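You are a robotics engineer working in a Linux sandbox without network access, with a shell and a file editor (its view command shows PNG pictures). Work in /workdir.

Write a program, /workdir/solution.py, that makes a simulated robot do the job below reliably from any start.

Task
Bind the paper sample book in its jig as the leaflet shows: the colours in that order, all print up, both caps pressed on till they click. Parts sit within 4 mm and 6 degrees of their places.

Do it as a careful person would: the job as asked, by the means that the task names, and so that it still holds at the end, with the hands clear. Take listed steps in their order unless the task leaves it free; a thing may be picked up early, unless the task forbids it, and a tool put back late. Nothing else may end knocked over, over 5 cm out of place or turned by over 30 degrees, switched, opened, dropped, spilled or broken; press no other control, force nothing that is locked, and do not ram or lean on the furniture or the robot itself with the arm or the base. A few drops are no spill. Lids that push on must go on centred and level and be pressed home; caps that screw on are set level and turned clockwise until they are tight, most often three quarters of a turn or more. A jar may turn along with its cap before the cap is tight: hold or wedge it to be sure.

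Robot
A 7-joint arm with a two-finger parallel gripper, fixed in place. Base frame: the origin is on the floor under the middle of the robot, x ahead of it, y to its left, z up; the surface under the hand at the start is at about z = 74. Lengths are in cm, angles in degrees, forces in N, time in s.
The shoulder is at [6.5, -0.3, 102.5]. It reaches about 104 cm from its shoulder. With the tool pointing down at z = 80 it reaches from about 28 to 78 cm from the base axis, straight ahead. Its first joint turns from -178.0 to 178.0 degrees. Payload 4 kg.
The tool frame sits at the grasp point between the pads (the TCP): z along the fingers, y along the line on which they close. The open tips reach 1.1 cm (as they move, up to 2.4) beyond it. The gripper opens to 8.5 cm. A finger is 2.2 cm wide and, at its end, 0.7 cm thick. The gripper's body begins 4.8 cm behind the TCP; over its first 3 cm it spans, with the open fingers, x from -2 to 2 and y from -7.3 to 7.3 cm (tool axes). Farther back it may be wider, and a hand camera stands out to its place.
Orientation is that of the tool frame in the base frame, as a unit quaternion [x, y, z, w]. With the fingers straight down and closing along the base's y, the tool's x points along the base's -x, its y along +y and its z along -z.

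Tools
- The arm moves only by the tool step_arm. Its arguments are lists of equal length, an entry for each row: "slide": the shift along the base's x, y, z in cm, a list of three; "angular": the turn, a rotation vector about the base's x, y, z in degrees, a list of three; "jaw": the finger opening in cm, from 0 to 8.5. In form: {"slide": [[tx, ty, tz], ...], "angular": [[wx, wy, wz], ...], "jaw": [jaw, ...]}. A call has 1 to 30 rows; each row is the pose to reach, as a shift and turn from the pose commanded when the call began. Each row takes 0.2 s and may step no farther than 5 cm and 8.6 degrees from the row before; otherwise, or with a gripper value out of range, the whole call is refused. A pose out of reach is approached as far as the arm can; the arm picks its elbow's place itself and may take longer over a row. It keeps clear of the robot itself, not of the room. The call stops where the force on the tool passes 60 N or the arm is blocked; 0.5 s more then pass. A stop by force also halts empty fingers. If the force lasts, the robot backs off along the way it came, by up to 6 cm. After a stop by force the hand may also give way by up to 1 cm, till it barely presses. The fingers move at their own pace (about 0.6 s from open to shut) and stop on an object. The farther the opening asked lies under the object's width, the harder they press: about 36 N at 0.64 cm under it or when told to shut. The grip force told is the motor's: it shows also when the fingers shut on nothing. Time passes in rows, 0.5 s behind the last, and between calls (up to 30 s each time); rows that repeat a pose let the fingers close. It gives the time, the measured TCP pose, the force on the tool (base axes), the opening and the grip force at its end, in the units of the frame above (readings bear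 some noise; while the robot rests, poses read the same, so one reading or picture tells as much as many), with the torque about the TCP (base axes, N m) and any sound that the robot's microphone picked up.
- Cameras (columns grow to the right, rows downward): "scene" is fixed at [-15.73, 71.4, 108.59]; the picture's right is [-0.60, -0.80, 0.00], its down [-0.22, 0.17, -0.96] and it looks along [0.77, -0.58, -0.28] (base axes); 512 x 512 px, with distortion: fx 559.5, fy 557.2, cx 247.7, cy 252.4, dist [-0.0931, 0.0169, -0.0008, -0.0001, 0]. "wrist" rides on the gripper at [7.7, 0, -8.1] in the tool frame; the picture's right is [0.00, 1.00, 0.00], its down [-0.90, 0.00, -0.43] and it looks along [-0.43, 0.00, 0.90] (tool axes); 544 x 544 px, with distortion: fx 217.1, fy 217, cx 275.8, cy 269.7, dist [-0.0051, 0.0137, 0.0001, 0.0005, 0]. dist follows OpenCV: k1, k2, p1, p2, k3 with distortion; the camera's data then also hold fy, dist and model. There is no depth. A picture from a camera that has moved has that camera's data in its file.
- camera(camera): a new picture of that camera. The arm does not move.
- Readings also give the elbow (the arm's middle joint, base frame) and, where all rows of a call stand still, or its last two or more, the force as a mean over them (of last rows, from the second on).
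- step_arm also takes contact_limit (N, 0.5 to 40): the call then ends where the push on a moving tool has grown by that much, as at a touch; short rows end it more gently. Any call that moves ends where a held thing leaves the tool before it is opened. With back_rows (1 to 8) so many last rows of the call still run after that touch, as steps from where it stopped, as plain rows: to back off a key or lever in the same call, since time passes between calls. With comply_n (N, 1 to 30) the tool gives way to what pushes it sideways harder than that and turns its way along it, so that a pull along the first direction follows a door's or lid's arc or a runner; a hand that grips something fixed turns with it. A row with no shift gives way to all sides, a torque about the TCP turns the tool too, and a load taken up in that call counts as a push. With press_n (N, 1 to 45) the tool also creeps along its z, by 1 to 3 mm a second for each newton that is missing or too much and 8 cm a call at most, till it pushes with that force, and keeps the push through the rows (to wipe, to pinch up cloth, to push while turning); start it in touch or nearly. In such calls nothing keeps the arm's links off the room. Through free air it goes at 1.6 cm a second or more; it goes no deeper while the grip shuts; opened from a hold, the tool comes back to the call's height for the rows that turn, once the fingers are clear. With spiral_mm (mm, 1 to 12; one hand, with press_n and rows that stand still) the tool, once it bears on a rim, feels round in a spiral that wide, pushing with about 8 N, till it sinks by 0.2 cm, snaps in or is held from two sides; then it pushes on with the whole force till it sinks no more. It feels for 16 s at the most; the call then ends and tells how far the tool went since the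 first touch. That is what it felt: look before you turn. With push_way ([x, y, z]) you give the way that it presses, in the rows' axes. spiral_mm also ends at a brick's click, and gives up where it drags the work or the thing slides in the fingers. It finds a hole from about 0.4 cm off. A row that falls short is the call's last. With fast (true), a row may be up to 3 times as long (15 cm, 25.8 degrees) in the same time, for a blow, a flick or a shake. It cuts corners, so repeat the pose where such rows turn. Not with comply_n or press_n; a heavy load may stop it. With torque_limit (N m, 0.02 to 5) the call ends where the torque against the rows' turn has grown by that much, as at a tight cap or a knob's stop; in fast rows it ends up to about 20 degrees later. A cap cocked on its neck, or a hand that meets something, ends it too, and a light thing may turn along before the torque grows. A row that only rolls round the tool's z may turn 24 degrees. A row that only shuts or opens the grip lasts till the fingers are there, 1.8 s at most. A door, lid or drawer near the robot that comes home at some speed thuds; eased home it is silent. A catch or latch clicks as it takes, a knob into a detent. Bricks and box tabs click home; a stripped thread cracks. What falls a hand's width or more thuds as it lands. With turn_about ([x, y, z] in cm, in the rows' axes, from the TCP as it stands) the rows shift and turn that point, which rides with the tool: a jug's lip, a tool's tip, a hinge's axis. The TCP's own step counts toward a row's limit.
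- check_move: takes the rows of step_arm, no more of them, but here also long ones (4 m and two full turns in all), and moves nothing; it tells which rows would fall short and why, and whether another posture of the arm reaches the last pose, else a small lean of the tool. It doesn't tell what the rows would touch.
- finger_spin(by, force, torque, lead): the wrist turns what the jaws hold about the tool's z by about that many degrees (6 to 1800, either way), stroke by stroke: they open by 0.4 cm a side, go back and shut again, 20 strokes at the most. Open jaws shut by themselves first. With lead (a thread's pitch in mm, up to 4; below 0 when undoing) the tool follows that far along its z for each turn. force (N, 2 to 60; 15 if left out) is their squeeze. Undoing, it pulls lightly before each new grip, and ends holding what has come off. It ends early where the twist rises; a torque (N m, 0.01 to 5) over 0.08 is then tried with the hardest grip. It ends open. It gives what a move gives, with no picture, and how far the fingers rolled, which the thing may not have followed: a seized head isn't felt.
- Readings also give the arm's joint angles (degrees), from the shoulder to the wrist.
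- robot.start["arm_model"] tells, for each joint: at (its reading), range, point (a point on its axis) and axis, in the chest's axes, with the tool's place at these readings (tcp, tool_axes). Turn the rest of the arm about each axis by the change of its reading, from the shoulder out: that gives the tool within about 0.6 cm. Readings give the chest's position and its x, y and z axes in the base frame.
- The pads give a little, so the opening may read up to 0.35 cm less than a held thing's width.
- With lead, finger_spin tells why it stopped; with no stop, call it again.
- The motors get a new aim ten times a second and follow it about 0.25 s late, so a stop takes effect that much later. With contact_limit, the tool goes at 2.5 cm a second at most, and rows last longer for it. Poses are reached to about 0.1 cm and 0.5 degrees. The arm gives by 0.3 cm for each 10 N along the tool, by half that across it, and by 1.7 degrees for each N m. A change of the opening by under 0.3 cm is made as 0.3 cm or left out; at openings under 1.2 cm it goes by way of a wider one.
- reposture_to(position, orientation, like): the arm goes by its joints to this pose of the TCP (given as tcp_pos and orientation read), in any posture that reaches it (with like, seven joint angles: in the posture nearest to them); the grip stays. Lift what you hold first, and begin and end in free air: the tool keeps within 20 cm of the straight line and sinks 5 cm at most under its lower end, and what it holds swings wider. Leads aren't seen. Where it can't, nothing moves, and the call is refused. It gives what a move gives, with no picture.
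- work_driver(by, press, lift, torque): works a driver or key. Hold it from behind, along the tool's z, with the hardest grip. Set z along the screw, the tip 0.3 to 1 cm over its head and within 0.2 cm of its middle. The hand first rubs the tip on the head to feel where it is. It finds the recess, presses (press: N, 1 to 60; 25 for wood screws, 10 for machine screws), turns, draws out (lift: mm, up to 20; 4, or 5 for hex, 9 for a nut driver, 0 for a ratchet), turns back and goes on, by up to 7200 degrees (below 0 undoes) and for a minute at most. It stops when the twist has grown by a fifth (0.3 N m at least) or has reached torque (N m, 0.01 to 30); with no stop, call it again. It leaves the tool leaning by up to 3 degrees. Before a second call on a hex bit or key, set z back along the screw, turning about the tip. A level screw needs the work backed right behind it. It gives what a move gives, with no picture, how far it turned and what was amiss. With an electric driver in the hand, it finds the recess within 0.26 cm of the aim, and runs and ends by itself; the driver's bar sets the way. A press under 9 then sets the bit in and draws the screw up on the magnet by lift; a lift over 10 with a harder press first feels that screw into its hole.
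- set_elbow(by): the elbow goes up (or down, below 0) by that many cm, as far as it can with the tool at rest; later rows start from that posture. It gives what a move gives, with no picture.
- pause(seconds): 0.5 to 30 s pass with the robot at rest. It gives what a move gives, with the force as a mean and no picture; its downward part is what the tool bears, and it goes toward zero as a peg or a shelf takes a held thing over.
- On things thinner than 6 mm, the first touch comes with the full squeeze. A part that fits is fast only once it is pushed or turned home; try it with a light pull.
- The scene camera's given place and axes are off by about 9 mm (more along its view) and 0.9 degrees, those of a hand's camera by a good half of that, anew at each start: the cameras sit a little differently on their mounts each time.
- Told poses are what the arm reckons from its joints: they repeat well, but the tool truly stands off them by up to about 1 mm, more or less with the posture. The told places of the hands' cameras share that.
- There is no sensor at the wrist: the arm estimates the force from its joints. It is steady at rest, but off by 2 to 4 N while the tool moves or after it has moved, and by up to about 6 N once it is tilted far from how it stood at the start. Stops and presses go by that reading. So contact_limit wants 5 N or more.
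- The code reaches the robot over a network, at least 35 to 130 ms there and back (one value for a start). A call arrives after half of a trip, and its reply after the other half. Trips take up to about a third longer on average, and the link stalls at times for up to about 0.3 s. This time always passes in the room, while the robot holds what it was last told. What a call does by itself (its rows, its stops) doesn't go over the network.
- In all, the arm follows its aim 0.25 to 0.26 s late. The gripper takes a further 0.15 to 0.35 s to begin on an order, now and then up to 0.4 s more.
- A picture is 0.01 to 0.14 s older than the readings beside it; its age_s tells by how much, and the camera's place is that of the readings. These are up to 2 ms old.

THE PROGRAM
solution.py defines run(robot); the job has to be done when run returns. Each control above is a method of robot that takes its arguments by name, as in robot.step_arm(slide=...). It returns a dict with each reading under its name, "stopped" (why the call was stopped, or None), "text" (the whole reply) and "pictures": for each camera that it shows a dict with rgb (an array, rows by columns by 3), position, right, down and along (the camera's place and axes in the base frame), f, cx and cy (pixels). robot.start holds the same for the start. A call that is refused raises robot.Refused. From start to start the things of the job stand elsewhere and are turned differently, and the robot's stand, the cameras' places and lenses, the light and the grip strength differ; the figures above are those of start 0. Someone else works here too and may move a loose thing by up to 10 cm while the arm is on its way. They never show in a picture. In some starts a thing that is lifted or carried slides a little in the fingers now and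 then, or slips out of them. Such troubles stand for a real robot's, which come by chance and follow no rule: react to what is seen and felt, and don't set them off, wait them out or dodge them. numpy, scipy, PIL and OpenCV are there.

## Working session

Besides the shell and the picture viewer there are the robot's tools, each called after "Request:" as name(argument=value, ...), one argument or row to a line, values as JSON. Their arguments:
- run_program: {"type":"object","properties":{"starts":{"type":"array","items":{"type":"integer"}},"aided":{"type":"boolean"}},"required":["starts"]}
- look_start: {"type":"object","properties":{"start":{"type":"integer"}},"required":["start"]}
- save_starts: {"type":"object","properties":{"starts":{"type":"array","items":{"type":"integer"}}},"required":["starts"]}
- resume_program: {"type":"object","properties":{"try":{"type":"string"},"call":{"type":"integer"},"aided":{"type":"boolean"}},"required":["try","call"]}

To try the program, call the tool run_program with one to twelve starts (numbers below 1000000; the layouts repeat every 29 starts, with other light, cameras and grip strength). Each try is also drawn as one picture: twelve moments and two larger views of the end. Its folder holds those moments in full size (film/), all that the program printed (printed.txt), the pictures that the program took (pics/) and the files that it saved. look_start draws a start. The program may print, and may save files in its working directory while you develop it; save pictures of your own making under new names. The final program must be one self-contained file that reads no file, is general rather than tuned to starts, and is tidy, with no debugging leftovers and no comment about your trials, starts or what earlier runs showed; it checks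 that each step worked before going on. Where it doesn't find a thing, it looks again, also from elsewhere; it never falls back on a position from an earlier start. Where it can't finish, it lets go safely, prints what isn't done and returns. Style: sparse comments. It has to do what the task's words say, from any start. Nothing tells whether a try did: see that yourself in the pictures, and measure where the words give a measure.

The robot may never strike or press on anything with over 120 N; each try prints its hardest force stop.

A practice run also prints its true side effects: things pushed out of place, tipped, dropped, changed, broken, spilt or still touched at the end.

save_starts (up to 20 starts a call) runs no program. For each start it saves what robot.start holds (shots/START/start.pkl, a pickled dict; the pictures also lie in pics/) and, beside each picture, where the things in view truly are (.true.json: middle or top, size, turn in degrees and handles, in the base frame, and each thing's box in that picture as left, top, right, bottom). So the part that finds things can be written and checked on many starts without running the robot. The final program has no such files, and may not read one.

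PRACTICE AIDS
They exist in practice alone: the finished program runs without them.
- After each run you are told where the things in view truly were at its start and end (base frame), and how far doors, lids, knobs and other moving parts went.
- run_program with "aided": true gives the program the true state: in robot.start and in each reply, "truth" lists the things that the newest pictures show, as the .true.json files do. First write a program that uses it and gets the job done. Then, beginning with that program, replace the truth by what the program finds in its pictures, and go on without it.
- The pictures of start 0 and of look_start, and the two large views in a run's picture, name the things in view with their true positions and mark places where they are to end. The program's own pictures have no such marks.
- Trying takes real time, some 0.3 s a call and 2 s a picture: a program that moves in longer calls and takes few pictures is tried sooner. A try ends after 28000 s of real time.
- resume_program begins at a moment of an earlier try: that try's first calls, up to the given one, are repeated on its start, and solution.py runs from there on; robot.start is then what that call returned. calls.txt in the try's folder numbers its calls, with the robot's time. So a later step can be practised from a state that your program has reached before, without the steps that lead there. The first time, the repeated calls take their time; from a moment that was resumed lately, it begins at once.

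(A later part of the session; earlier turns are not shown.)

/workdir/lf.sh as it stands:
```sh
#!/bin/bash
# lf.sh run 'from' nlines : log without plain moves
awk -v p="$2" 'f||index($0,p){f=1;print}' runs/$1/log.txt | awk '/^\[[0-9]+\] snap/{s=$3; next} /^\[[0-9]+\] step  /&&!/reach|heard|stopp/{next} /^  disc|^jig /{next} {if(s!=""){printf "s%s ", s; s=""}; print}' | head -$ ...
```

Request:
run_program(
  starts=[2,3,15,17,18,24,25,27,28,12],
  aided=true,
)

```text
start 2: the program ran to its end; ended at 852 s after 635 calls; force stops 0; side effects: none; picture: runs/020_start2/film.png
truly, at the start (base frame, cm): binding jig middle [65.0, 32.2, 76.2], turned -134.0 degrees; grey punched board middle [41.1, 29.1, 76.0], turned -45.0 degrees; purple sample pad middle [85.3, -1.7, 76.2], turned -45.0 degrees; blue sample pad middle [43.2, 53.8, 76.2], turned -45.0 degrees; green sample pad middle [80.7, 16.3, 76.2], turned -45.0 degrees; yellow sample pad middle [29.8, 40.4, 76.2], turned -45.0 degrees; orange sample pad middle [74.0, 9.6, 76.2], turned -45.0 degrees; red sample pad middle [47.8, 35.8, 76.2], turned -45.0 degrees; pink sample pad middle [92.0, 5.0, 76.2], turned -45.0 degrees; white sample pad middle [36.5, 47.1, 76.2], turned -45.0 degrees; black title board middle [54.5, 42.5, 76.0], turned -45.0 degrees; brass binding post middle [65.8, 3.6, 79.0], turned -45.0 degrees; brass binding post middle [70.1, -0.6, 79.0], turned -45.0 degrees; brass post cap middle [60.1, 1.4, 75.8], turned 48.0 degrees; sample book board middle [60.9, 22.7, 74.9], turned -45.0 degrees
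truly, at the end (base frame, cm): binding jig middle [65.0, 32.2, 76.2], turned -134.0 degrees; grey punched board middle [65.1, 32.3, 77.4], turned -134.0 degrees; purple sample pad middle [65.1, 32.3, 77.9], turned -134.0 degrees; blue sample pad middle [65.1, 32.3, 78.6], turned -134.0 degrees; green sample pad middle [65.1, 32.2, 79.3], turned -134.0 degrees; yellow sample pad middle [65.1, 32.3, 80.0], turned -134.0 degrees; orange sample pad middle [65.1, 32.3, 80.7], turned -134.0 degrees; red sample pad middle [65.2, 32.3, 81.4], turned -134.0 degrees; pink sample pad middle [65.2, 32.3, 82.1], turned -134.0 degrees; white sample pad middle [65.2, 32.3, 82.8], turned -134.0 degrees; black title board middle [65.2, 32.3, 83.3], turned -134.0 degrees; brass post cap middle [67.8, 37.5, 84.1], turned -71.0 degrees; brass post cap middle [70.2, 35.1, 84.1], turned 29.0 degrees; sample book leaflet middle [89.3, 47.3, 87.3], turned -46.0 degrees; sample book board middle [60.9, 22.7, 74.9], turned -45.0 degrees
first post: it slipped out of the fingers
first cap: the first cap is not where it was
finished

start 3: the program ran to its end; ended at 476 s after 351 calls; force stops 0; side effects: none; picture: runs/020_start3/film.png
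truly, at the start (base frame, cm): binding jig middle [58.2, 32.5, 76.3], turned 40.0 degrees; grey punched board middle [37.5, 32.6, 76.0], turned -45.0 degrees; purple sample pad middle [81.7, 1.8, 76.2], turned -45.0 degrees; blue sample pad middle [39.7, 57.3, 76.2], turned -45.0 degrees; green sample pad middle [77.1, 19.9, 76.2], turned -45.0 degrees; yellow sample pad middle [26.2, 43.9, 76.2], turned -45.0 degrees; orange sample pad middle [70.4, 13.2, 76.2], turned -45.0 degrees; red sample pad middle [44.3, 39.3, 76.2], turned -45.0 degrees; pink sample pad middle [88.5, 8.6, 76.2], turned -45.0 degrees; white sample pad middle [33.0, 50.6, 76.2], turned -45.0 degrees; black title board middle [51.0, 46.0, 76.0], turned -45.0 degrees; brass binding post middle [62.3, 7.1, 79.0], turned -45.0 degrees; brass binding post middle [66.5, 2.9, 79.0], turned -45.0 degrees; brass post cap middle [74.7, 29.8, 75.8], turned 155.0 degrees; brass post cap middle [54.1, 14.8, 75.8], turned -93.0 degrees; sample book board middle [57.3, 26.2, 74.9], turned -45.0 degrees
truly, at the end (base frame, cm): binding jig middle [58.2, 32.5, 76.3], turned 40.0 degrees; grey punched board middle [58.1, 32.5, 77.5], turned 40.0 degrees; purple sample pad middle [58.2, 32.5, 78.0], turned 40.0 degrees; blue sample pad middle [58.2, 32.5, 78.7], turned 40.0 degrees; green sample pad middle [58.3, 32.4, 79.4], turned 40.0 degrees; yellow sample pad middle [58.2, 32.5, 80.1], turned 40.0 degrees; orange sample pad middle [58.2, 32.5, 80.8], turned 40.0 degrees; red sample pad middle [44.3, 39.3, 76.2], turned -45.0 degrees; pink sample pad middle [88.5, 8.6, 76.2], turned -45.0 degrees; white sample pad middle [33.0, 50.6, 76.2], turned -45.0 degrees; black title board middle [51.0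, 46.0, 76.0], turned -45.0 degrees; brass binding post middle [52.9, 30.2, 80.6], turned -49.0 degrees; brass binding post middle [55.1, 27.6, 80.6], turned -19.0 degrees; brass post cap middle [74.7, 29.8, 75.8], turned 155.0 degrees; brass post cap middle [54.1, 14.8, 75.8], turned -93.0 degrees; sample book board middle [57.3, 26.2, 74.9], turned -45.0 degrees
orange: the orange leaf is not on the posts
orange: the orange leaf is not on the posts
orange: the orange leaf is not on the posts
orange: the orange leaf is not on the posts
orange: the orange leaf is not on the posts
FAILED the orange leaf is not on the posts

start 15: the program ran to its end; ended at 1057 s after 783 calls; force stops 0; side effects: none; picture: runs/020_start15/film.png
truly, at the start (base frame, cm): binding jig middle [54.4, 9.6, 76.3], turned 137.0 degrees; grey punched board middle [41.1, 29.1, 76.0], turned -45.0 degrees; purple sample pad middle [85.3, -1.7, 76.2], turned -45.0 degrees; blue sample pad middle [43.2, 53.8, 76.2], turned -45.0 degrees; green sample pad middle [80.7, 16.3, 76.2], turned -45.0 degrees; yellow sample pad middle [29.8, 40.4, 76.2], turned -45.0 degrees; orange sample pad middle [74.0, 9.6, 76.2], turned -45.0 degrees; red sample pad middle [47.8, 35.8, 76.2], turned -45.0 degrees; pink sample pad middle [92.0, 5.0, 76.2], turned -45.0 degrees; white sample pad middle [36.5, 47.1, 76.2], turned -45.0 degrees; black title board middle [54.5, 42.5, 76.0], turned -45.0 degrees; brass binding post middle [65.8, 3.6, 79.0], turned -45.0 degrees; brass binding post middle [70.1, -0.6, 79.0], turned -45.0 degrees; brass post cap middle [77.7, -18.0, 74.6], turned 139.0 degrees; brass post cap middle [63.9, 18.5, 75.8], turned -158.0 degrees; sample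 book board middle [60.9, 22.7, 74.9], turned -45.0 degrees
truly, at the end (base frame, cm): binding jig middle [54.5, 9.6, 76.3], turned 138.0 degrees; grey punched board middle [54.5, 9.5, 77.5], turned 138.0 degrees; purple sample pad middle [54.5, 9.6, 78.0], turned 138.0 degrees; blue sample pad middle [54.7, 9.7, 78.7], turned 136.0 degrees; green sample pad middle [54.6, 9.7, 79.4], turned 137.0 degrees; yellow sample pad middle [54.6, 9.6, 80.1], turned 137.0 degrees; orange sample pad middle [54.6, 9.6, 80.8], turned 137.0 degrees; red sample pad middle [54.6, 9.6, 81.5], turned 138.0 degrees; pink sample pad middle [54.6, 9.6, 82.2], turned 138.0 degrees; white sample pad middle [54.6, 9.6, 82.9], turned 138.0 degrees; black title board middle [54.6, 9.6, 83.4], turned 138.0 degrees; brass post cap middle [59.8, 7.1, 84.3], turned 102.0 degrees; brass post cap middle [57.5, 4.6, 84.3], turned -169.0 degrees; sample book board middle [60.9, 22.7, 74.9], turned -45.0 degrees
pink: the pink is not to be found
pink: the pink is not to be found
pink: the pink is not to be found
black: it slipped out of the fingers
finished

start 17: the program ran to its end; ended at 774 s after 536 calls; force stops 0; side effects: none; picture: runs/020_start17/film.png
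truly, at the start (base frame, cm): binding jig middle [62.5, 9.6, 76.3], turned 42.0 degrees; grey punched board middle [44.6, 25.5, 76.0], turned -45.0 degrees; purple sample pad middle [88.8, -5.2, 76.2], turned -45.0 degrees; blue sample pad middle [46.7, 50.3, 76.2], turned -45.0 degrees; green sample pad middle [84.2, 12.8, 76.2], turned -45.0 degrees; yellow sample pad middle [33.3, 36.8, 76.2], turned -45.0 degrees; orange sample pad middle [77.5, 6.1, 76.2], turned -45.0 degrees; red sample pad middle [51.3, 32.2, 76.2], turned -45.0 degrees; pink sample pad middle [95.5, 1.5, 76.2], turned -45.0 degrees; white sample pad middle [40.0, 43.6, 76.2], turned -45.0 degrees; black title board middle [58.1, 39.0, 76.0], turned -45.0 degrees; brass binding post middle [69.4, 0.1, 79.0], turned -45.0 degrees; brass binding post middle [73.6, -4.2, 79.0], turned -45.0 degrees; brass post cap middle [85.4, -9.3, 75.8], turned -27.0 degrees; brass post cap middle [69.5, 5.6, 75.8], turned -76.0 degrees; sample book board middle [64.4, 19.2, 74.9], turned -45.0 degrees
truly, at the end (base frame, cm): binding jig middle [62.5, 9.6, 76.3], turned 42.0 degrees; grey punched board middle [62.5, 9.6, 77.5], turned 42.0 degrees; purple sample pad middle [62.5, 9.7, 78.0], turned 42.0 degrees; blue sample pad middle [62.5, 9.6, 78.7], turned 42.0 degrees; green sample pad middle [62.5, 9.6, 79.4], turned 42.0 degrees; yellow sample pad middle [62.6, 9.6, 80.1], turned 42.0 degrees; pink sample pad middle [95.5, 1.5, 76.2], turned -45.0 degrees; white sample pad middle [40.0, 43.6, 76.2], turned -45.0 degrees; black title board middle [58.1, 39.0, 76.0], turned -45.0 degrees; brass post cap middle [85.4, -9.3, 75.8], turned -27.0 degrees; address label middle [22.2, 72.4, 81.6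], turned -45.0 degrees; label feeder middle [26.0, 76.2, 77.7], turned -45.0 degrees; brown mailer right inner wall middle [11.3, 67.1, 74.1], turned to -0.0 degrees (shut 90.0, open 0.0); brown mailer right wall top middle [8.6, 69.7, 74.1], turned to -0.0 degrees (shut 90.0, open 0.0); sample book board middle [64.4, 19.2, 74.9], turned -45.0 degrees
truly, parts that move: brown mailer right inner wall turns from 90 (shut) to 0 (open) degrees: -0 at the start, -0 to -0 on the way, -0 at the end; brown mailer right wall top turns from 90 (shut) to 0 (open) degrees: -0 at the start, -0 to -0 on the way, -0 at the end
pink: the pink is not to be found
pink: the pink is not to be found
pink: the pink is not to be found
pink: the pink is not to be found
pink: the pink is not to be found
FAILED the pink is not to be found

start 18: the program ran to its end; ended at 1001 s after 695 calls; force stops 0; side effects: none; picture: runs/020_start18/film.png
truly, at the start (base frame, cm): binding jig middle [67.7, 24.8, 76.2], turned 34.0 degrees; grey punched board middle [41.1, 22.0, 76.0], turned -45.0 degrees; purple sample pad middle [85.3, -8.8, 76.2], turned -45.0 degrees; blue sample pad middle [43.2, 46.7, 76.2], turned -45.0 degrees; green sample pad middle [80.7, 9.3, 76.2], turned -45.0 degrees; yellow sample pad middle [29.8, 33.3, 76.2], turned -45.0 degrees; orange sample pad middle [74.0, 2.5, 76.2], turned -45.0 degrees; red sample pad middle [47.8, 28.7, 76.2], turned -45.0 degrees; pink sample pad middle [92.0, -2.1, 76.2], turned -45.0 degrees; white sample pad middle [36.5, 40.0, 76.2], turned -45.0 degrees; black title board middle [54.5, 35.4, 76.0], turned -45.0 degrees; brass binding post middle [65.8, -3.5, 79.0], turned -45.0 degrees; brass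 binding post middle [70.1, -7.7, 79.0], turned -45.0 degrees; brass post cap middle [70.4, -15.1, 75.8], turned -138.0 degrees; brass post cap middle [74.7, -9.2, 75.8], turned -65.0 degrees
truly, at the end (base frame, cm): binding jig middle [67.7, 24.8, 76.2], turned 34.0 degrees; grey punched board middle [67.8, 24.9, 77.4], turned 34.0 degrees; purple sample pad middle [67.8, 24.8, 77.9], turned 34.0 degrees; blue sample pad middle [67.8, 24.9, 78.6], turned 34.0 degrees; green sample pad middle [67.8, 25.0, 79.3], turned 34.0 degrees; yellow sample pad middle [67.9, 24.9, 80.0], turned 34.0 degrees; orange sample pad middle [67.9, 25.0, 80.7], turned 34.0 degrees; red sample pad middle [67.9, 24.9, 81.4], turned 34.0 degrees; pink sample pad middle [67.9, 25.0, 82.1], turned 34.0 degrees; white sample pad middle [67.9, 25.0, 82.8], turned 34.0 degrees; black title board middle [68.0, 25.0, 83.3], turned 34.0 degrees; brass post cap middle [64.3, 20.5, 84.3], turned -106.0 degrees; brass post cap middle [62.4, 23.3, 84.3], turned -65.0 degrees; sample book board middle [60.9, 15.6, 74.9], turned -45.0 degrees; sample book leaflet middle [87.3, 42.9, 87.3], turned -30.0 degrees
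pink: the pink is not to be found
pink: the pink is not to be found
pink: the pink is not to be found
finished

start 24: the program ran to its end; ended at 747 s after 573 calls; force stops 0; side effects: none; picture: runs/020_start24/film.png
truly, at the start (base frame, cm): binding jig middle [47.7, 20.6, 76.3], turned -115.0 degrees; grey punched board middle [34.0, 29.1, 76.0], turned -45.0 degrees; purple sample pad middle [78.2, -1.7, 76.2], turned -45.0 degrees; blue sample pad middle [36.1, 53.8, 76.2], turned -45.0 degrees; green sample pad middle [73.6, 16.3, 76.2], turned -45.0 degrees; yellow sample pad middle [22.7, 40.4, 76.2], turned -45.0 degrees; orange sample pad middle [66.9, 9.6, 76.2], turned -45.0 degrees; red sample pad middle [40.7, 35.8, 76.2], turned -45.0 degrees; pink sample pad middle [84.9, 5.0, 76.2], turned -45.0 degrees; white sample pad middle [29.4, 47.1, 76.2], turned -45.0 degrees; black title board middle [47.4, 42.5, 76.0], turned -45.0 degrees; brass binding post middle [58.8, 3.6, 79.0], turned -45.0 degrees; brass binding post middle [63.0, -0.6, 79.0], turned -45.0 degrees; brass post cap middle [56.9, 10.3, 75.8], turned 113.0 degrees; brass post cap middle [64.2, 4.9, 75.8], turned 63.0 degrees; sample book board middle [53.8, 22.7, 74.9], turned -45.0 degrees
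truly, at the end (base frame, cm): binding jig middle [47.7, 20.6, 76.3], turned -115.0 degrees; grey punched board middle [47.6, 20.7, 77.5], turned -116.0 degrees; purple sample pad middle [47.7, 20.7, 78.0], turned -116.0 degrees; blue sample pad middle [47.7, 20.7, 78.7], turned -115.0 degrees; green sample pad middle [47.7, 20.7, 79.4], turned -115.0 degrees; yellow sample pad middle [47.8, 20.7, 80.1], turned -115.0 degrees; orange sample pad middle [47.7, 20.7, 80.8], turned -116.0 degrees; red sample pad middle [47.7, 20.8, 81.5], turned -116.0 degrees; pink sample pad middle [47.8, 20.7, 82.2], turned -116.0 degrees; white sample pad middle [47.8, 20.7, 82.9], turned -116.0 degrees; black title board middle [47.8, 20.7, 83.4], turned -116.0 degrees; brass post cap middle [51.6, 25.0, 84.3], turned 116.0 degrees; brass post cap middle [48.6, 26.5, 84.3], turned 105.0 degrees; sample book board middle [53.8, 22.7, 74.9], turned -45.0 degrees; sample book leaflet middle [83.1, 42.1, 87.3], turned -57.0 degrees
finished

start 25: the program ran to its end; ended at 169 s after 113 calls; force stops 0; side effects: none; picture: runs/020_start25/film.png
truly, at the start (base frame, cm): binding jig middle [62.0, 27.1, 76.3], turned 29.0 degrees; grey punched board middle [34.0, 29.1, 76.0], turned -45.0 degrees; purple sample pad middle [78.2, -1.7, 76.2], turned -45.0 degrees; blue sample pad middle [36.1, 53.8, 76.2], turned -45.0 degrees; green sample pad middle [73.6, 16.3, 76.2], turned -45.0 degrees; yellow sample pad middle [22.7, 40.4, 76.2], turned -45.0 degrees; orange sample pad middle [66.9, 9.6, 76.2], turned -45.0 degrees; red sample pad middle [40.7, 35.8, 76.2], turned -45.0 degrees; pink sample pad middle [84.9, 5.0, 76.2], turned -45.0 degrees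; white sample pad middle [29.4, 47.1, 76.2], turned -45.0 degrees; black title board middle [47.4, 42.5, 76.0], turned -45.0 degrees; brass binding post middle [58.8, 3.6, 79.0], turned -45.0 degrees; brass binding post middle [63.0, -0.6, 79.0], turned -45.0 degrees; brass post cap middle [59.5, -4.0, 75.8], turned 139.0 degrees; brass post cap middle [57.8, 13.6, 75.8], turned 124.0 degrees; sample book board middle [53.8, 22.7, 74.9], turned -45.0 degrees
truly, at the end (base frame, cm): binding jig middle [62.0, 27.1, 76.3], turned 29.0 degrees; grey punched board middle [34.0, 29.1, 76.0], turned -45.0 degrees; purple sample pad middle [78.2, -1.7, 76.2], turned -45.0 degrees; blue sample pad middle [36.1, 53.8, 76.2], turned -45.0 degrees; green sample pad middle [73.6, 16.3, 76.2], turned -45.0 degrees; yellow sample pad middle [22.7, 40.4, 76.2], turned -45.0 degrees; orange sample pad middle [66.9, 9.6, 76.2], turned -45.0 degrees; red sample pad middle [40.7, 35.8, 76.2], turned -45.0 degrees; pink sample pad middle [84.9, 5.0, 76.2], turned -45.0 degrees; white sample pad middle [29.4, 47.1, 76.2], turned -45.0 degrees; black title board middle [47.4, 42.5, 76.0], turned -45.0 degrees; brass binding post middle [58.8, 3.6, 79.0], turned -45.0 degrees; brass binding post middle [66.0, -3.4, 75.9], turned 154.0 degrees; brass post cap middle [59.5, -4.0, 75.8], turned 139.0 degrees; brass post cap middle [57.8, 13.6, 75.8], turned 124.0 degrees; sample book board middle [53.8, 22.7, 74.9], turned -45.0 degrees
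first post: it slipped out of the fingers
first post: there is no way to grip the first post
first post: there is no way to grip the first post
first post: there is no way to grip the first post
first post: there is no way to grip the first post
FAILED there is no way to grip the first post

start 27: the program ran to its end; ended at 667 s after 508 calls; force stops 0; side effects: none; picture: runs/020_start27/film.png
truly, at the start (base frame, cm): binding jig middle [53.2, 20.2, 76.3], turned -133.0 degrees; grey punched board middle [34.0, 29.1, 76.0], turned -45.0 degrees; purple sample pad middle [78.2, -1.7, 76.2], turned -45.0 degrees; blue sample pad middle [36.1, 53.8, 76.2], turned -45.0 degrees; green sample pad middle [73.6, 16.3, 76.2], turned -45.0 degrees; yellow sample pad middle [22.7, 40.4, 76.2], turned -45.0 degrees; orange sample pad middle [66.9, 9.6, 76.2], turned -45.0 degrees; red sample pad middle [40.7, 35.8, 76.2], turned -45.0 degrees; pink sample pad middle [84.9, 5.0, 76.2], turned -45.0 degrees; white sample pad middle [29.4, 47.1, 76.2], turned -45.0 degrees; black title board middle [47.4, 42.5, 76.0], turned -45.0 degrees; brass binding post middle [58.8, 3.6, 79.0], turned -45.0 degrees; brass binding post middle [63.0, -0.6, 79.0], turned -45.0 degrees; brass post cap middle [57.3, 0.6, 75.8], turned 24.0 degrees; brass post cap middle [69.9, -17.3, 74.6], turned -135.0 degrees
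truly, at the end (base frame, cm): binding jig middle [53.2, 20.2, 76.3], turned -133.0 degrees; grey punched board middle [53.4, 20.2, 77.5], turned -133.0 degrees; purple sample pad middle [53.3, 20.1, 78.0], turned -133.0 degrees; blue sample pad middle [53.3, 20.2, 78.7], turned -133.0 degrees; green sample pad middle [53.3, 20.2, 79.4], turned -133.0 degrees; yellow sample pad middle [53.3, 20.2, 80.1], turned -132.0 degrees; orange sample pad middle [53.4, 20.2, 80.8], turned -133.0 degrees; red sample pad middle [53.4, 20.2, 81.5], turned -132.0 degrees; pink sample pad middle [53.3, 20.2, 82.2], turned -133.0 degrees; white sample pad middle [53.4, 20.2, 82.9], turned -132.0 degrees; black title board middle [53.4, 20.2, 83.4], turned -132.0 degrees; brass post cap middle [58.3, 23.1, 84.3], turned -29.0 degrees; brass post cap middle [55.8, 25.4, 84.3], turned -153.0 degrees; sample book board middle [53.8, 22.7, 74.9], turned -45.0 degrees; sample book leaflet middle [73.0, 48.1, 87.3], turned -56.0 degrees
finished

start 28: the program ran to its end; ended at 733 s after 562 calls; force stops 0; side effects: none; picture: runs/020_start28/film.png
truly, at the start (base frame, cm): binding jig middle [49.9, 10.3, 76.3], turned -49.0 degrees; grey punched board middle [34.0, 22.0, 76.0], turned -45.0 degrees; purple sample pad middle [78.2, -8.8, 76.2], turned -45.0 degrees; blue sample pad middle [36.1, 46.7, 76.2], turned -45.0 degrees; green sample pad middle [73.6, 9.3, 76.2], turned -45.0 degrees; yellow sample pad middle [22.7, 33.3, 76.2], turned -45.0 degrees; orange sample pad middle [66.9, 2.5, 76.2], turned -45.0 degrees; red sample pad middle [40.7, 28.7, 76.2], turned -45.0 degrees; pink sample pad middle [84.9, -2.1, 76.2], turned -45.0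 degrees; white sample pad middle [29.4, 40.0, 76.2], turned -45.0 degrees; black title board middle [47.4, 35.4, 76.0], turned -45.0 degrees; brass binding post middle [58.8, -3.5, 79.0], turned -45.0 degrees; brass binding post middle [63.0, -7.7, 79.0], turned -45.0 degrees; brass post cap middle [51.8, -5.9, 74.8], turned -43.0 degrees; brass post cap middle [84.9, 6.3, 75.8], turned 21.0 degrees; sample book board middle [53.8, 15.6, 74.9], turned -45.0 degrees
truly, at the end (base frame, cm): binding jig middle [49.9, 10.3, 76.3], turned -49.0 degrees; grey punched board middle [50.0, 10.3, 77.5], turned -49.0 degrees; purple sample pad middle [50.0, 10.4, 78.0], turned -50.0 degrees; blue sample pad middle [50.0, 10.3, 78.7], turned -50.0 degrees; green sample pad middle [50.0, 10.4, 79.4], turned -50.0 degrees; yellow sample pad middle [50.0, 10.4, 80.1], turned -50.0 degrees; orange sample pad middle [50.0, 10.3, 80.8], turned -50.0 degrees; red sample pad middle [50.0, 10.3, 81.5], turned -50.0 degrees; pink sample pad middle [50.0, 10.3, 82.2], turned -50.0 degrees; white sample pad middle [50.0, 10.3, 82.9], turned -50.0 degrees; black title board middle [50.0, 10.3, 83.4], turned -50.0 degrees; brass binding post middle [47.7, 15.6, 80.6], turned -52.0 degrees; brass post cap middle [51.8, -5.9, 74.8], turned -43.0 degrees; brass post cap middle [45.1, 13.5, 84.4], turned 66.0 degrees; sample book board middle [53.8, 15.6, 74.9], turned -45.0 degrees
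second cap: there is no way to grip the second cap
second cap: there is no way to grip the second cap
second cap: there is no way to grip the second cap
second cap: there is no way to grip the second cap
second cap: there is no way to grip the second cap
FAILED there is no way to grip the second cap

start 12: the program ran to its end; ended at 738 s after 558 calls; force stops 0; side effects: none; picture: runs/020_start12/film.png
truly, at the start (base frame, cm): binding jig middle [67.8, 32.7, 76.2], turned -123.0 degrees; grey punched board middle [37.5, 32.6, 76.0], turned -45.0 degrees; purple sample pad middle [81.7, 1.8, 76.2], turned -45.0 degrees; blue sample pad middle [39.7, 57.3, 76.2], turned -45.0 degrees; green sample pad middle [77.1, 19.9, 76.2], turned -45.0 degrees; yellow sample pad middle [26.2, 43.9, 76.2], turned -45.0 degrees; orange sample pad middle [70.4, 13.2, 76.2], turned -45.0 degrees; red sample pad middle [44.3, 39.3, 76.2], turned -45.0 degrees; pink sample pad middle [88.5, 8.6, 76.2], turned -45.0 degrees; white sample pad middle [33.0, 50.6, 76.2], turned -45.0 degrees; black title board middle [51.0, 46.0, 76.0], turned -45.0 degrees; brass binding post middle [62.3, 7.1, 79.0], turned -45.0 degrees; brass binding post middle [66.5, 2.9, 79.0], turned -45.0 degrees; brass post cap middle [63.5, 19.7, 75.8], turned -54.0 degrees; brass post cap middle [62.5, -1.4, 75.8], turned 67.0 degrees; sample book board middle [57.3, 26.2, 74.9], turned -45.0 degrees
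truly, at the end (base frame, cm): binding jig middle [67.8, 32.7, 76.2], turned -123.0 degrees; grey punched board middle [67.9, 32.8, 77.4], turned -123.0 degrees; purple sample pad middle [68.0, 32.7, 77.9], turned -123.0 degrees; blue sample pad middle [68.0, 32.8, 78.6], turned -123.0 degrees; green sample pad middle [68.0, 32.8, 79.3], turned -123.0 degrees; yellow sample pad middle [68.0, 32.8, 80.0], turned -123.0 degrees; orange sample pad middle [68.1, 32.8, 80.7], turned -123.0 degrees; red sample pad middle [68.1, 32.8, 81.4], turned -123.0 degrees; pink sample pad middle [68.1, 32.8, 82.1], turned -123.0 degrees; white sample pad middle [68.2, 32.8, 82.8], turned -122.0 degrees; black title board middle [68.2, 32.9, 83.3], turned -122.0 degrees; brass post cap middle [72.5, 36.6, 84.0], turned -30.0 degrees; brass post cap middle [69.7, 38.5, 84.1], turned 114.0 degrees; sample book leaflet middle [82.7, 54.4, 87.3], turned -58.0 degrees; sample book board middle [57.3, 26.2, 74.9], turned -45.0 degrees
finished
```

```bash
cd /workdir && grep -h '^hang orange' runs/020_start3/log.txt | head -4 | cut -c1-200; ./lf.sh 020_start25 'begin first post' 12; ./lf.sh 020_start28 'begin second cap' 5; ./lf.sh 020_start2 'begin first post' 14;  ./lf.sh 020_start2 'begin first cap' 12; ./lf.sh 020_start17 'begin pink' 3; awk '/begin pink/{f=1} f' runs/020_start17/log.txt | grep -B1 'snap' | grep -v '^--' | head -26 | cut -c1-62 | paste - - | awk '{$1="";$2="";$3=""; print}' | cut -c1-100
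```

```text
hang orange [0.88 0.87 0.88 0.37 0.59 0.21 0.49 0.4  0.45 0.38 0.5  0.47 0.27] [-0.01 -0.02 -0.12] [ 0.68 -0.53  0.03]
hang orange [0.91 0.91 0.91 0.9  0.91 0.4  0.53 0.31 0.52 0.47 0.53 0.45 0.46] [-0.   -0.04 -0.02] [0.15 0.06 0.02]
hang orange [0.84 0.47 0.85 0.53 0.55 0.45 0.5  0.45 0.51 0.42 0.44 0.32 0.37] [-0.02 -0.01  0.02] [ 0.07 -0.05 -0.25]
hang orange [0.93 0.94 0.94 0.92 0.93 0.38 0.44 0.47 0.49 0.45 0.43 0.33 0.38] [-0.02 -0.02 -0.02] [-0.05 -0.21 -0.02]
=== begin first post 49
s21 post shares [0.98 0.46 0.41 0.41 0.42] [63.04 -0.55 75.19] [-0. -0.  1.]
s22 confirm first post [63.06 -0.55 75.19] [ 0.02 -0.   -0.  ] [-0.07  0.08  0.  ] 0.86
s23 confirm first post [63.08 -0.57 75.19] [ 0.03 -0.02 -0.  ] [-0.05  0.15  0.  ] 0.9
[67] {cl: 8} 100.8 [63.12, -0.53, 82.31] yaw -0.6 tilt -0.1 F [-0.6, 0.1, 0.6] w 2.63 0.1  
[70]  105.1 [63.1, -0.47, 93.56] yaw -0.6 tilt 0.1 F [0.0, 0.1, 0.6] w 0.0 31.2 stopped in row 5: the held thing left the tool; the commanded pose is now the measured one 
first post: it slipped out of the fingers
=== begin first post 72
s26 post shares [0.4  0.84 0.85 0.84 0.86] [63.21 -0.75 76.31] [ 0.74 -0.67 -0.1 ]
first post: there is no way to grip the first post
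=== begin first post 82
s29 post shares [0.37 0.84 0.84 0.85 0.85] [63.21 -0.77 76.33] [ 0.74 -0.66 -0.11]
=== begin second cap 483
s109 cap shares [0.63 0.62 0.45 0.7  0.78 0.44 0.53 0.52 0.38 0.76 0.8  0.38 0.6  0.59] [51.84 -5.79 74.56] [-0.65 -0.76  0.07]
s110 bore [(0.1), (-1.3245142)] True [51.89 -5.73 74.79] [ 0.67  0.74 -0.  ] 0.6819529958069325
second cap: there is no way to grip the second cap
=== begin second cap 499
=== begin first post 59
s26 post shares [0.9  0.49 0.46 0.45 0.39] [70.05 -0.7  75.17] [-0.   -0.01  1.  ]
s27 confirm first post [70.06 -0.68 75.17] [0.02 0.01 0.  ] [-0.31 -0.04 -0.  ] 0.87
s28 confirm first post [70.03 -0.67 75.17] [-0.03  0.01 -0.  ] [0.05 0.13 0.  ] 0.83
[77] {cl: 8} 116.5 [69.77, -0.64, 82.42] yaw -0.3 tilt 12.0 F [0.6, 1.5, 0.2] w 2.64 0.1  
[81]  122.7 [70.84, 12.13, 93.55] yaw 10.9 tilt 11.7 F [-0.8, 1.7, 0.8] w 0.0 30.8 stopped in row 5: the held thing left the tool; the commanded pose is now the measured one ['heard: thud']
first post: it slipped out of the fingers
=== begin first post 83
s31 post shares [0.97 0.42 0.34 0.36 0.48] [70.86  4.96 75.18] [-0.   -0.01  1.  ]
s32 confirm first post [70.87  4.92 75.18] [ 0.01 -0.04 -0.  ] [-0.33  0.03  0.  ] 0.88
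s33 confirm first post [70.88  4.96 75.18] [ 0.01  0.04 -0.  ] [-0.09  0.11  0.  ] 0.87
[99] {cl: 8} 146.9 [70.62, 4.95, 82.51] yaw 4.4 tilt 11.9 F [-0.1, 2.3, -0.1] w 2.56 0.0  
s34 held first post [-1.34  0.06  7.2 ] [-0.08  0.06 -0.02] [-0.16 -0.76 -0.03] 0.94
[107] {cl: 6} 159.2 [65.96, 35.73, 84.54] yaw 31.5 tilt 12.5 F [-0.8, 0.4, 2.1] w 0.6 40.9 STOP 9 
=== begin first cap 535
s135 cap shares [0.88 0.88 0.47 0.55 0.57 0.48 0.5  0.49 0.6  0.54 0.44 0.48 0.52 0.54] [ 80.78 -18.45  74.64] [ 0.   -0.02  1.  ]
bore [(-0.21153414), 0.15] True [ 80.79 -18.46  74.58] [-0. -0.  1.] 0.8666666666666667
s136 confirm first cap [ 80.75 -18.41  74.58] [-0.04  0.05 -0.  ] [0.49 0.59 0.  ] 1.0
s137 confirm first cap [ 80.88 -18.4   74.58] [ 0.13  0.01 -0.  ] [ 0.02  0.01 -0.  ] 0.0
first cap: the first cap is not where it was
=== begin first cap 553
s140 cap shares [0.84 0.82 0.61 0.63 0.51 0.52 0.51 0.57 0.54 0.59 0.45 0.48 0.65 0.55] [ 86.09 -18.1   74.68] [ 0.02 -0.    1.  ]
bore [(-0.17029484), 0.15] True [ 86.13 -18.11  74.59] [ 0. -0.  1.] 0.8416666666666667
s141 confirm first cap [ 86.15 -18.1   74.59] [ 0.01  0.01 -0.  ] [0.2 0.7 0. ] 1.0
s142 confirm first cap [ 86.1  -18.11  74.59] [-0.05 -0.01 -0.  ] [-0.07  0.4   0.  ] 0.75
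[572] {cl: 8} 755.7 [85.82, -18.04, 76.9] yaw -12.8 tilt 23.0 F [-0.3, 0.5, -0.9] w 3.16 0.1  
=== begin pink 401
s102 pink: the pink is not to be found
=== begin pink 428
   [54.71, 31.24, 91.14] yaw -51.7 tilt 37.8 F [403] snap 90
   [56.55, 16.78, 95.84] yaw 18.6 tilt 15.1 F [ [405] snap 91
   [63.65, 4.06, 91.18] yaw 88.3 tilt 37.9 F [- [407] snap 92
   [23.94, 38.75, 103.34] yaw 65.2 tilt 25.8 F [410] snap 93
   [36.14, 30.17, 103.34] yaw 45.2 tilt 25.6 F [412] snap 94
   [44.56, 18.11, 103.3] yaw 24.9 tilt 25.8 F [ [414] snap 95
   [48.4, 3.74, 103.31] yaw 5.1 tilt 25.8 F [-0 [416] snap 96
   [47.11, -10.96, 103.32] yaw -14.7 tilt 25.9 [418] snap 97
   [58.07, -7.25, 95.37] yaw -8.0 tilt 25.7 F [ [420] snap 98
   [57.97, 7.42, 95.37] yaw 8.1 tilt 26.1 F [0. [422] snap 99
   [54.0, 21.52, 95.32] yaw 24.0 tilt 25.8 F [- [424] snap 100
   [46.19, 33.9, 95.38] yaw 40.0 tilt 25.8 F [- [426] snap 101
   [35.34, 43.73, 95.38] yaw 56.2 tilt 25.7 F [ [428] snap 102
```

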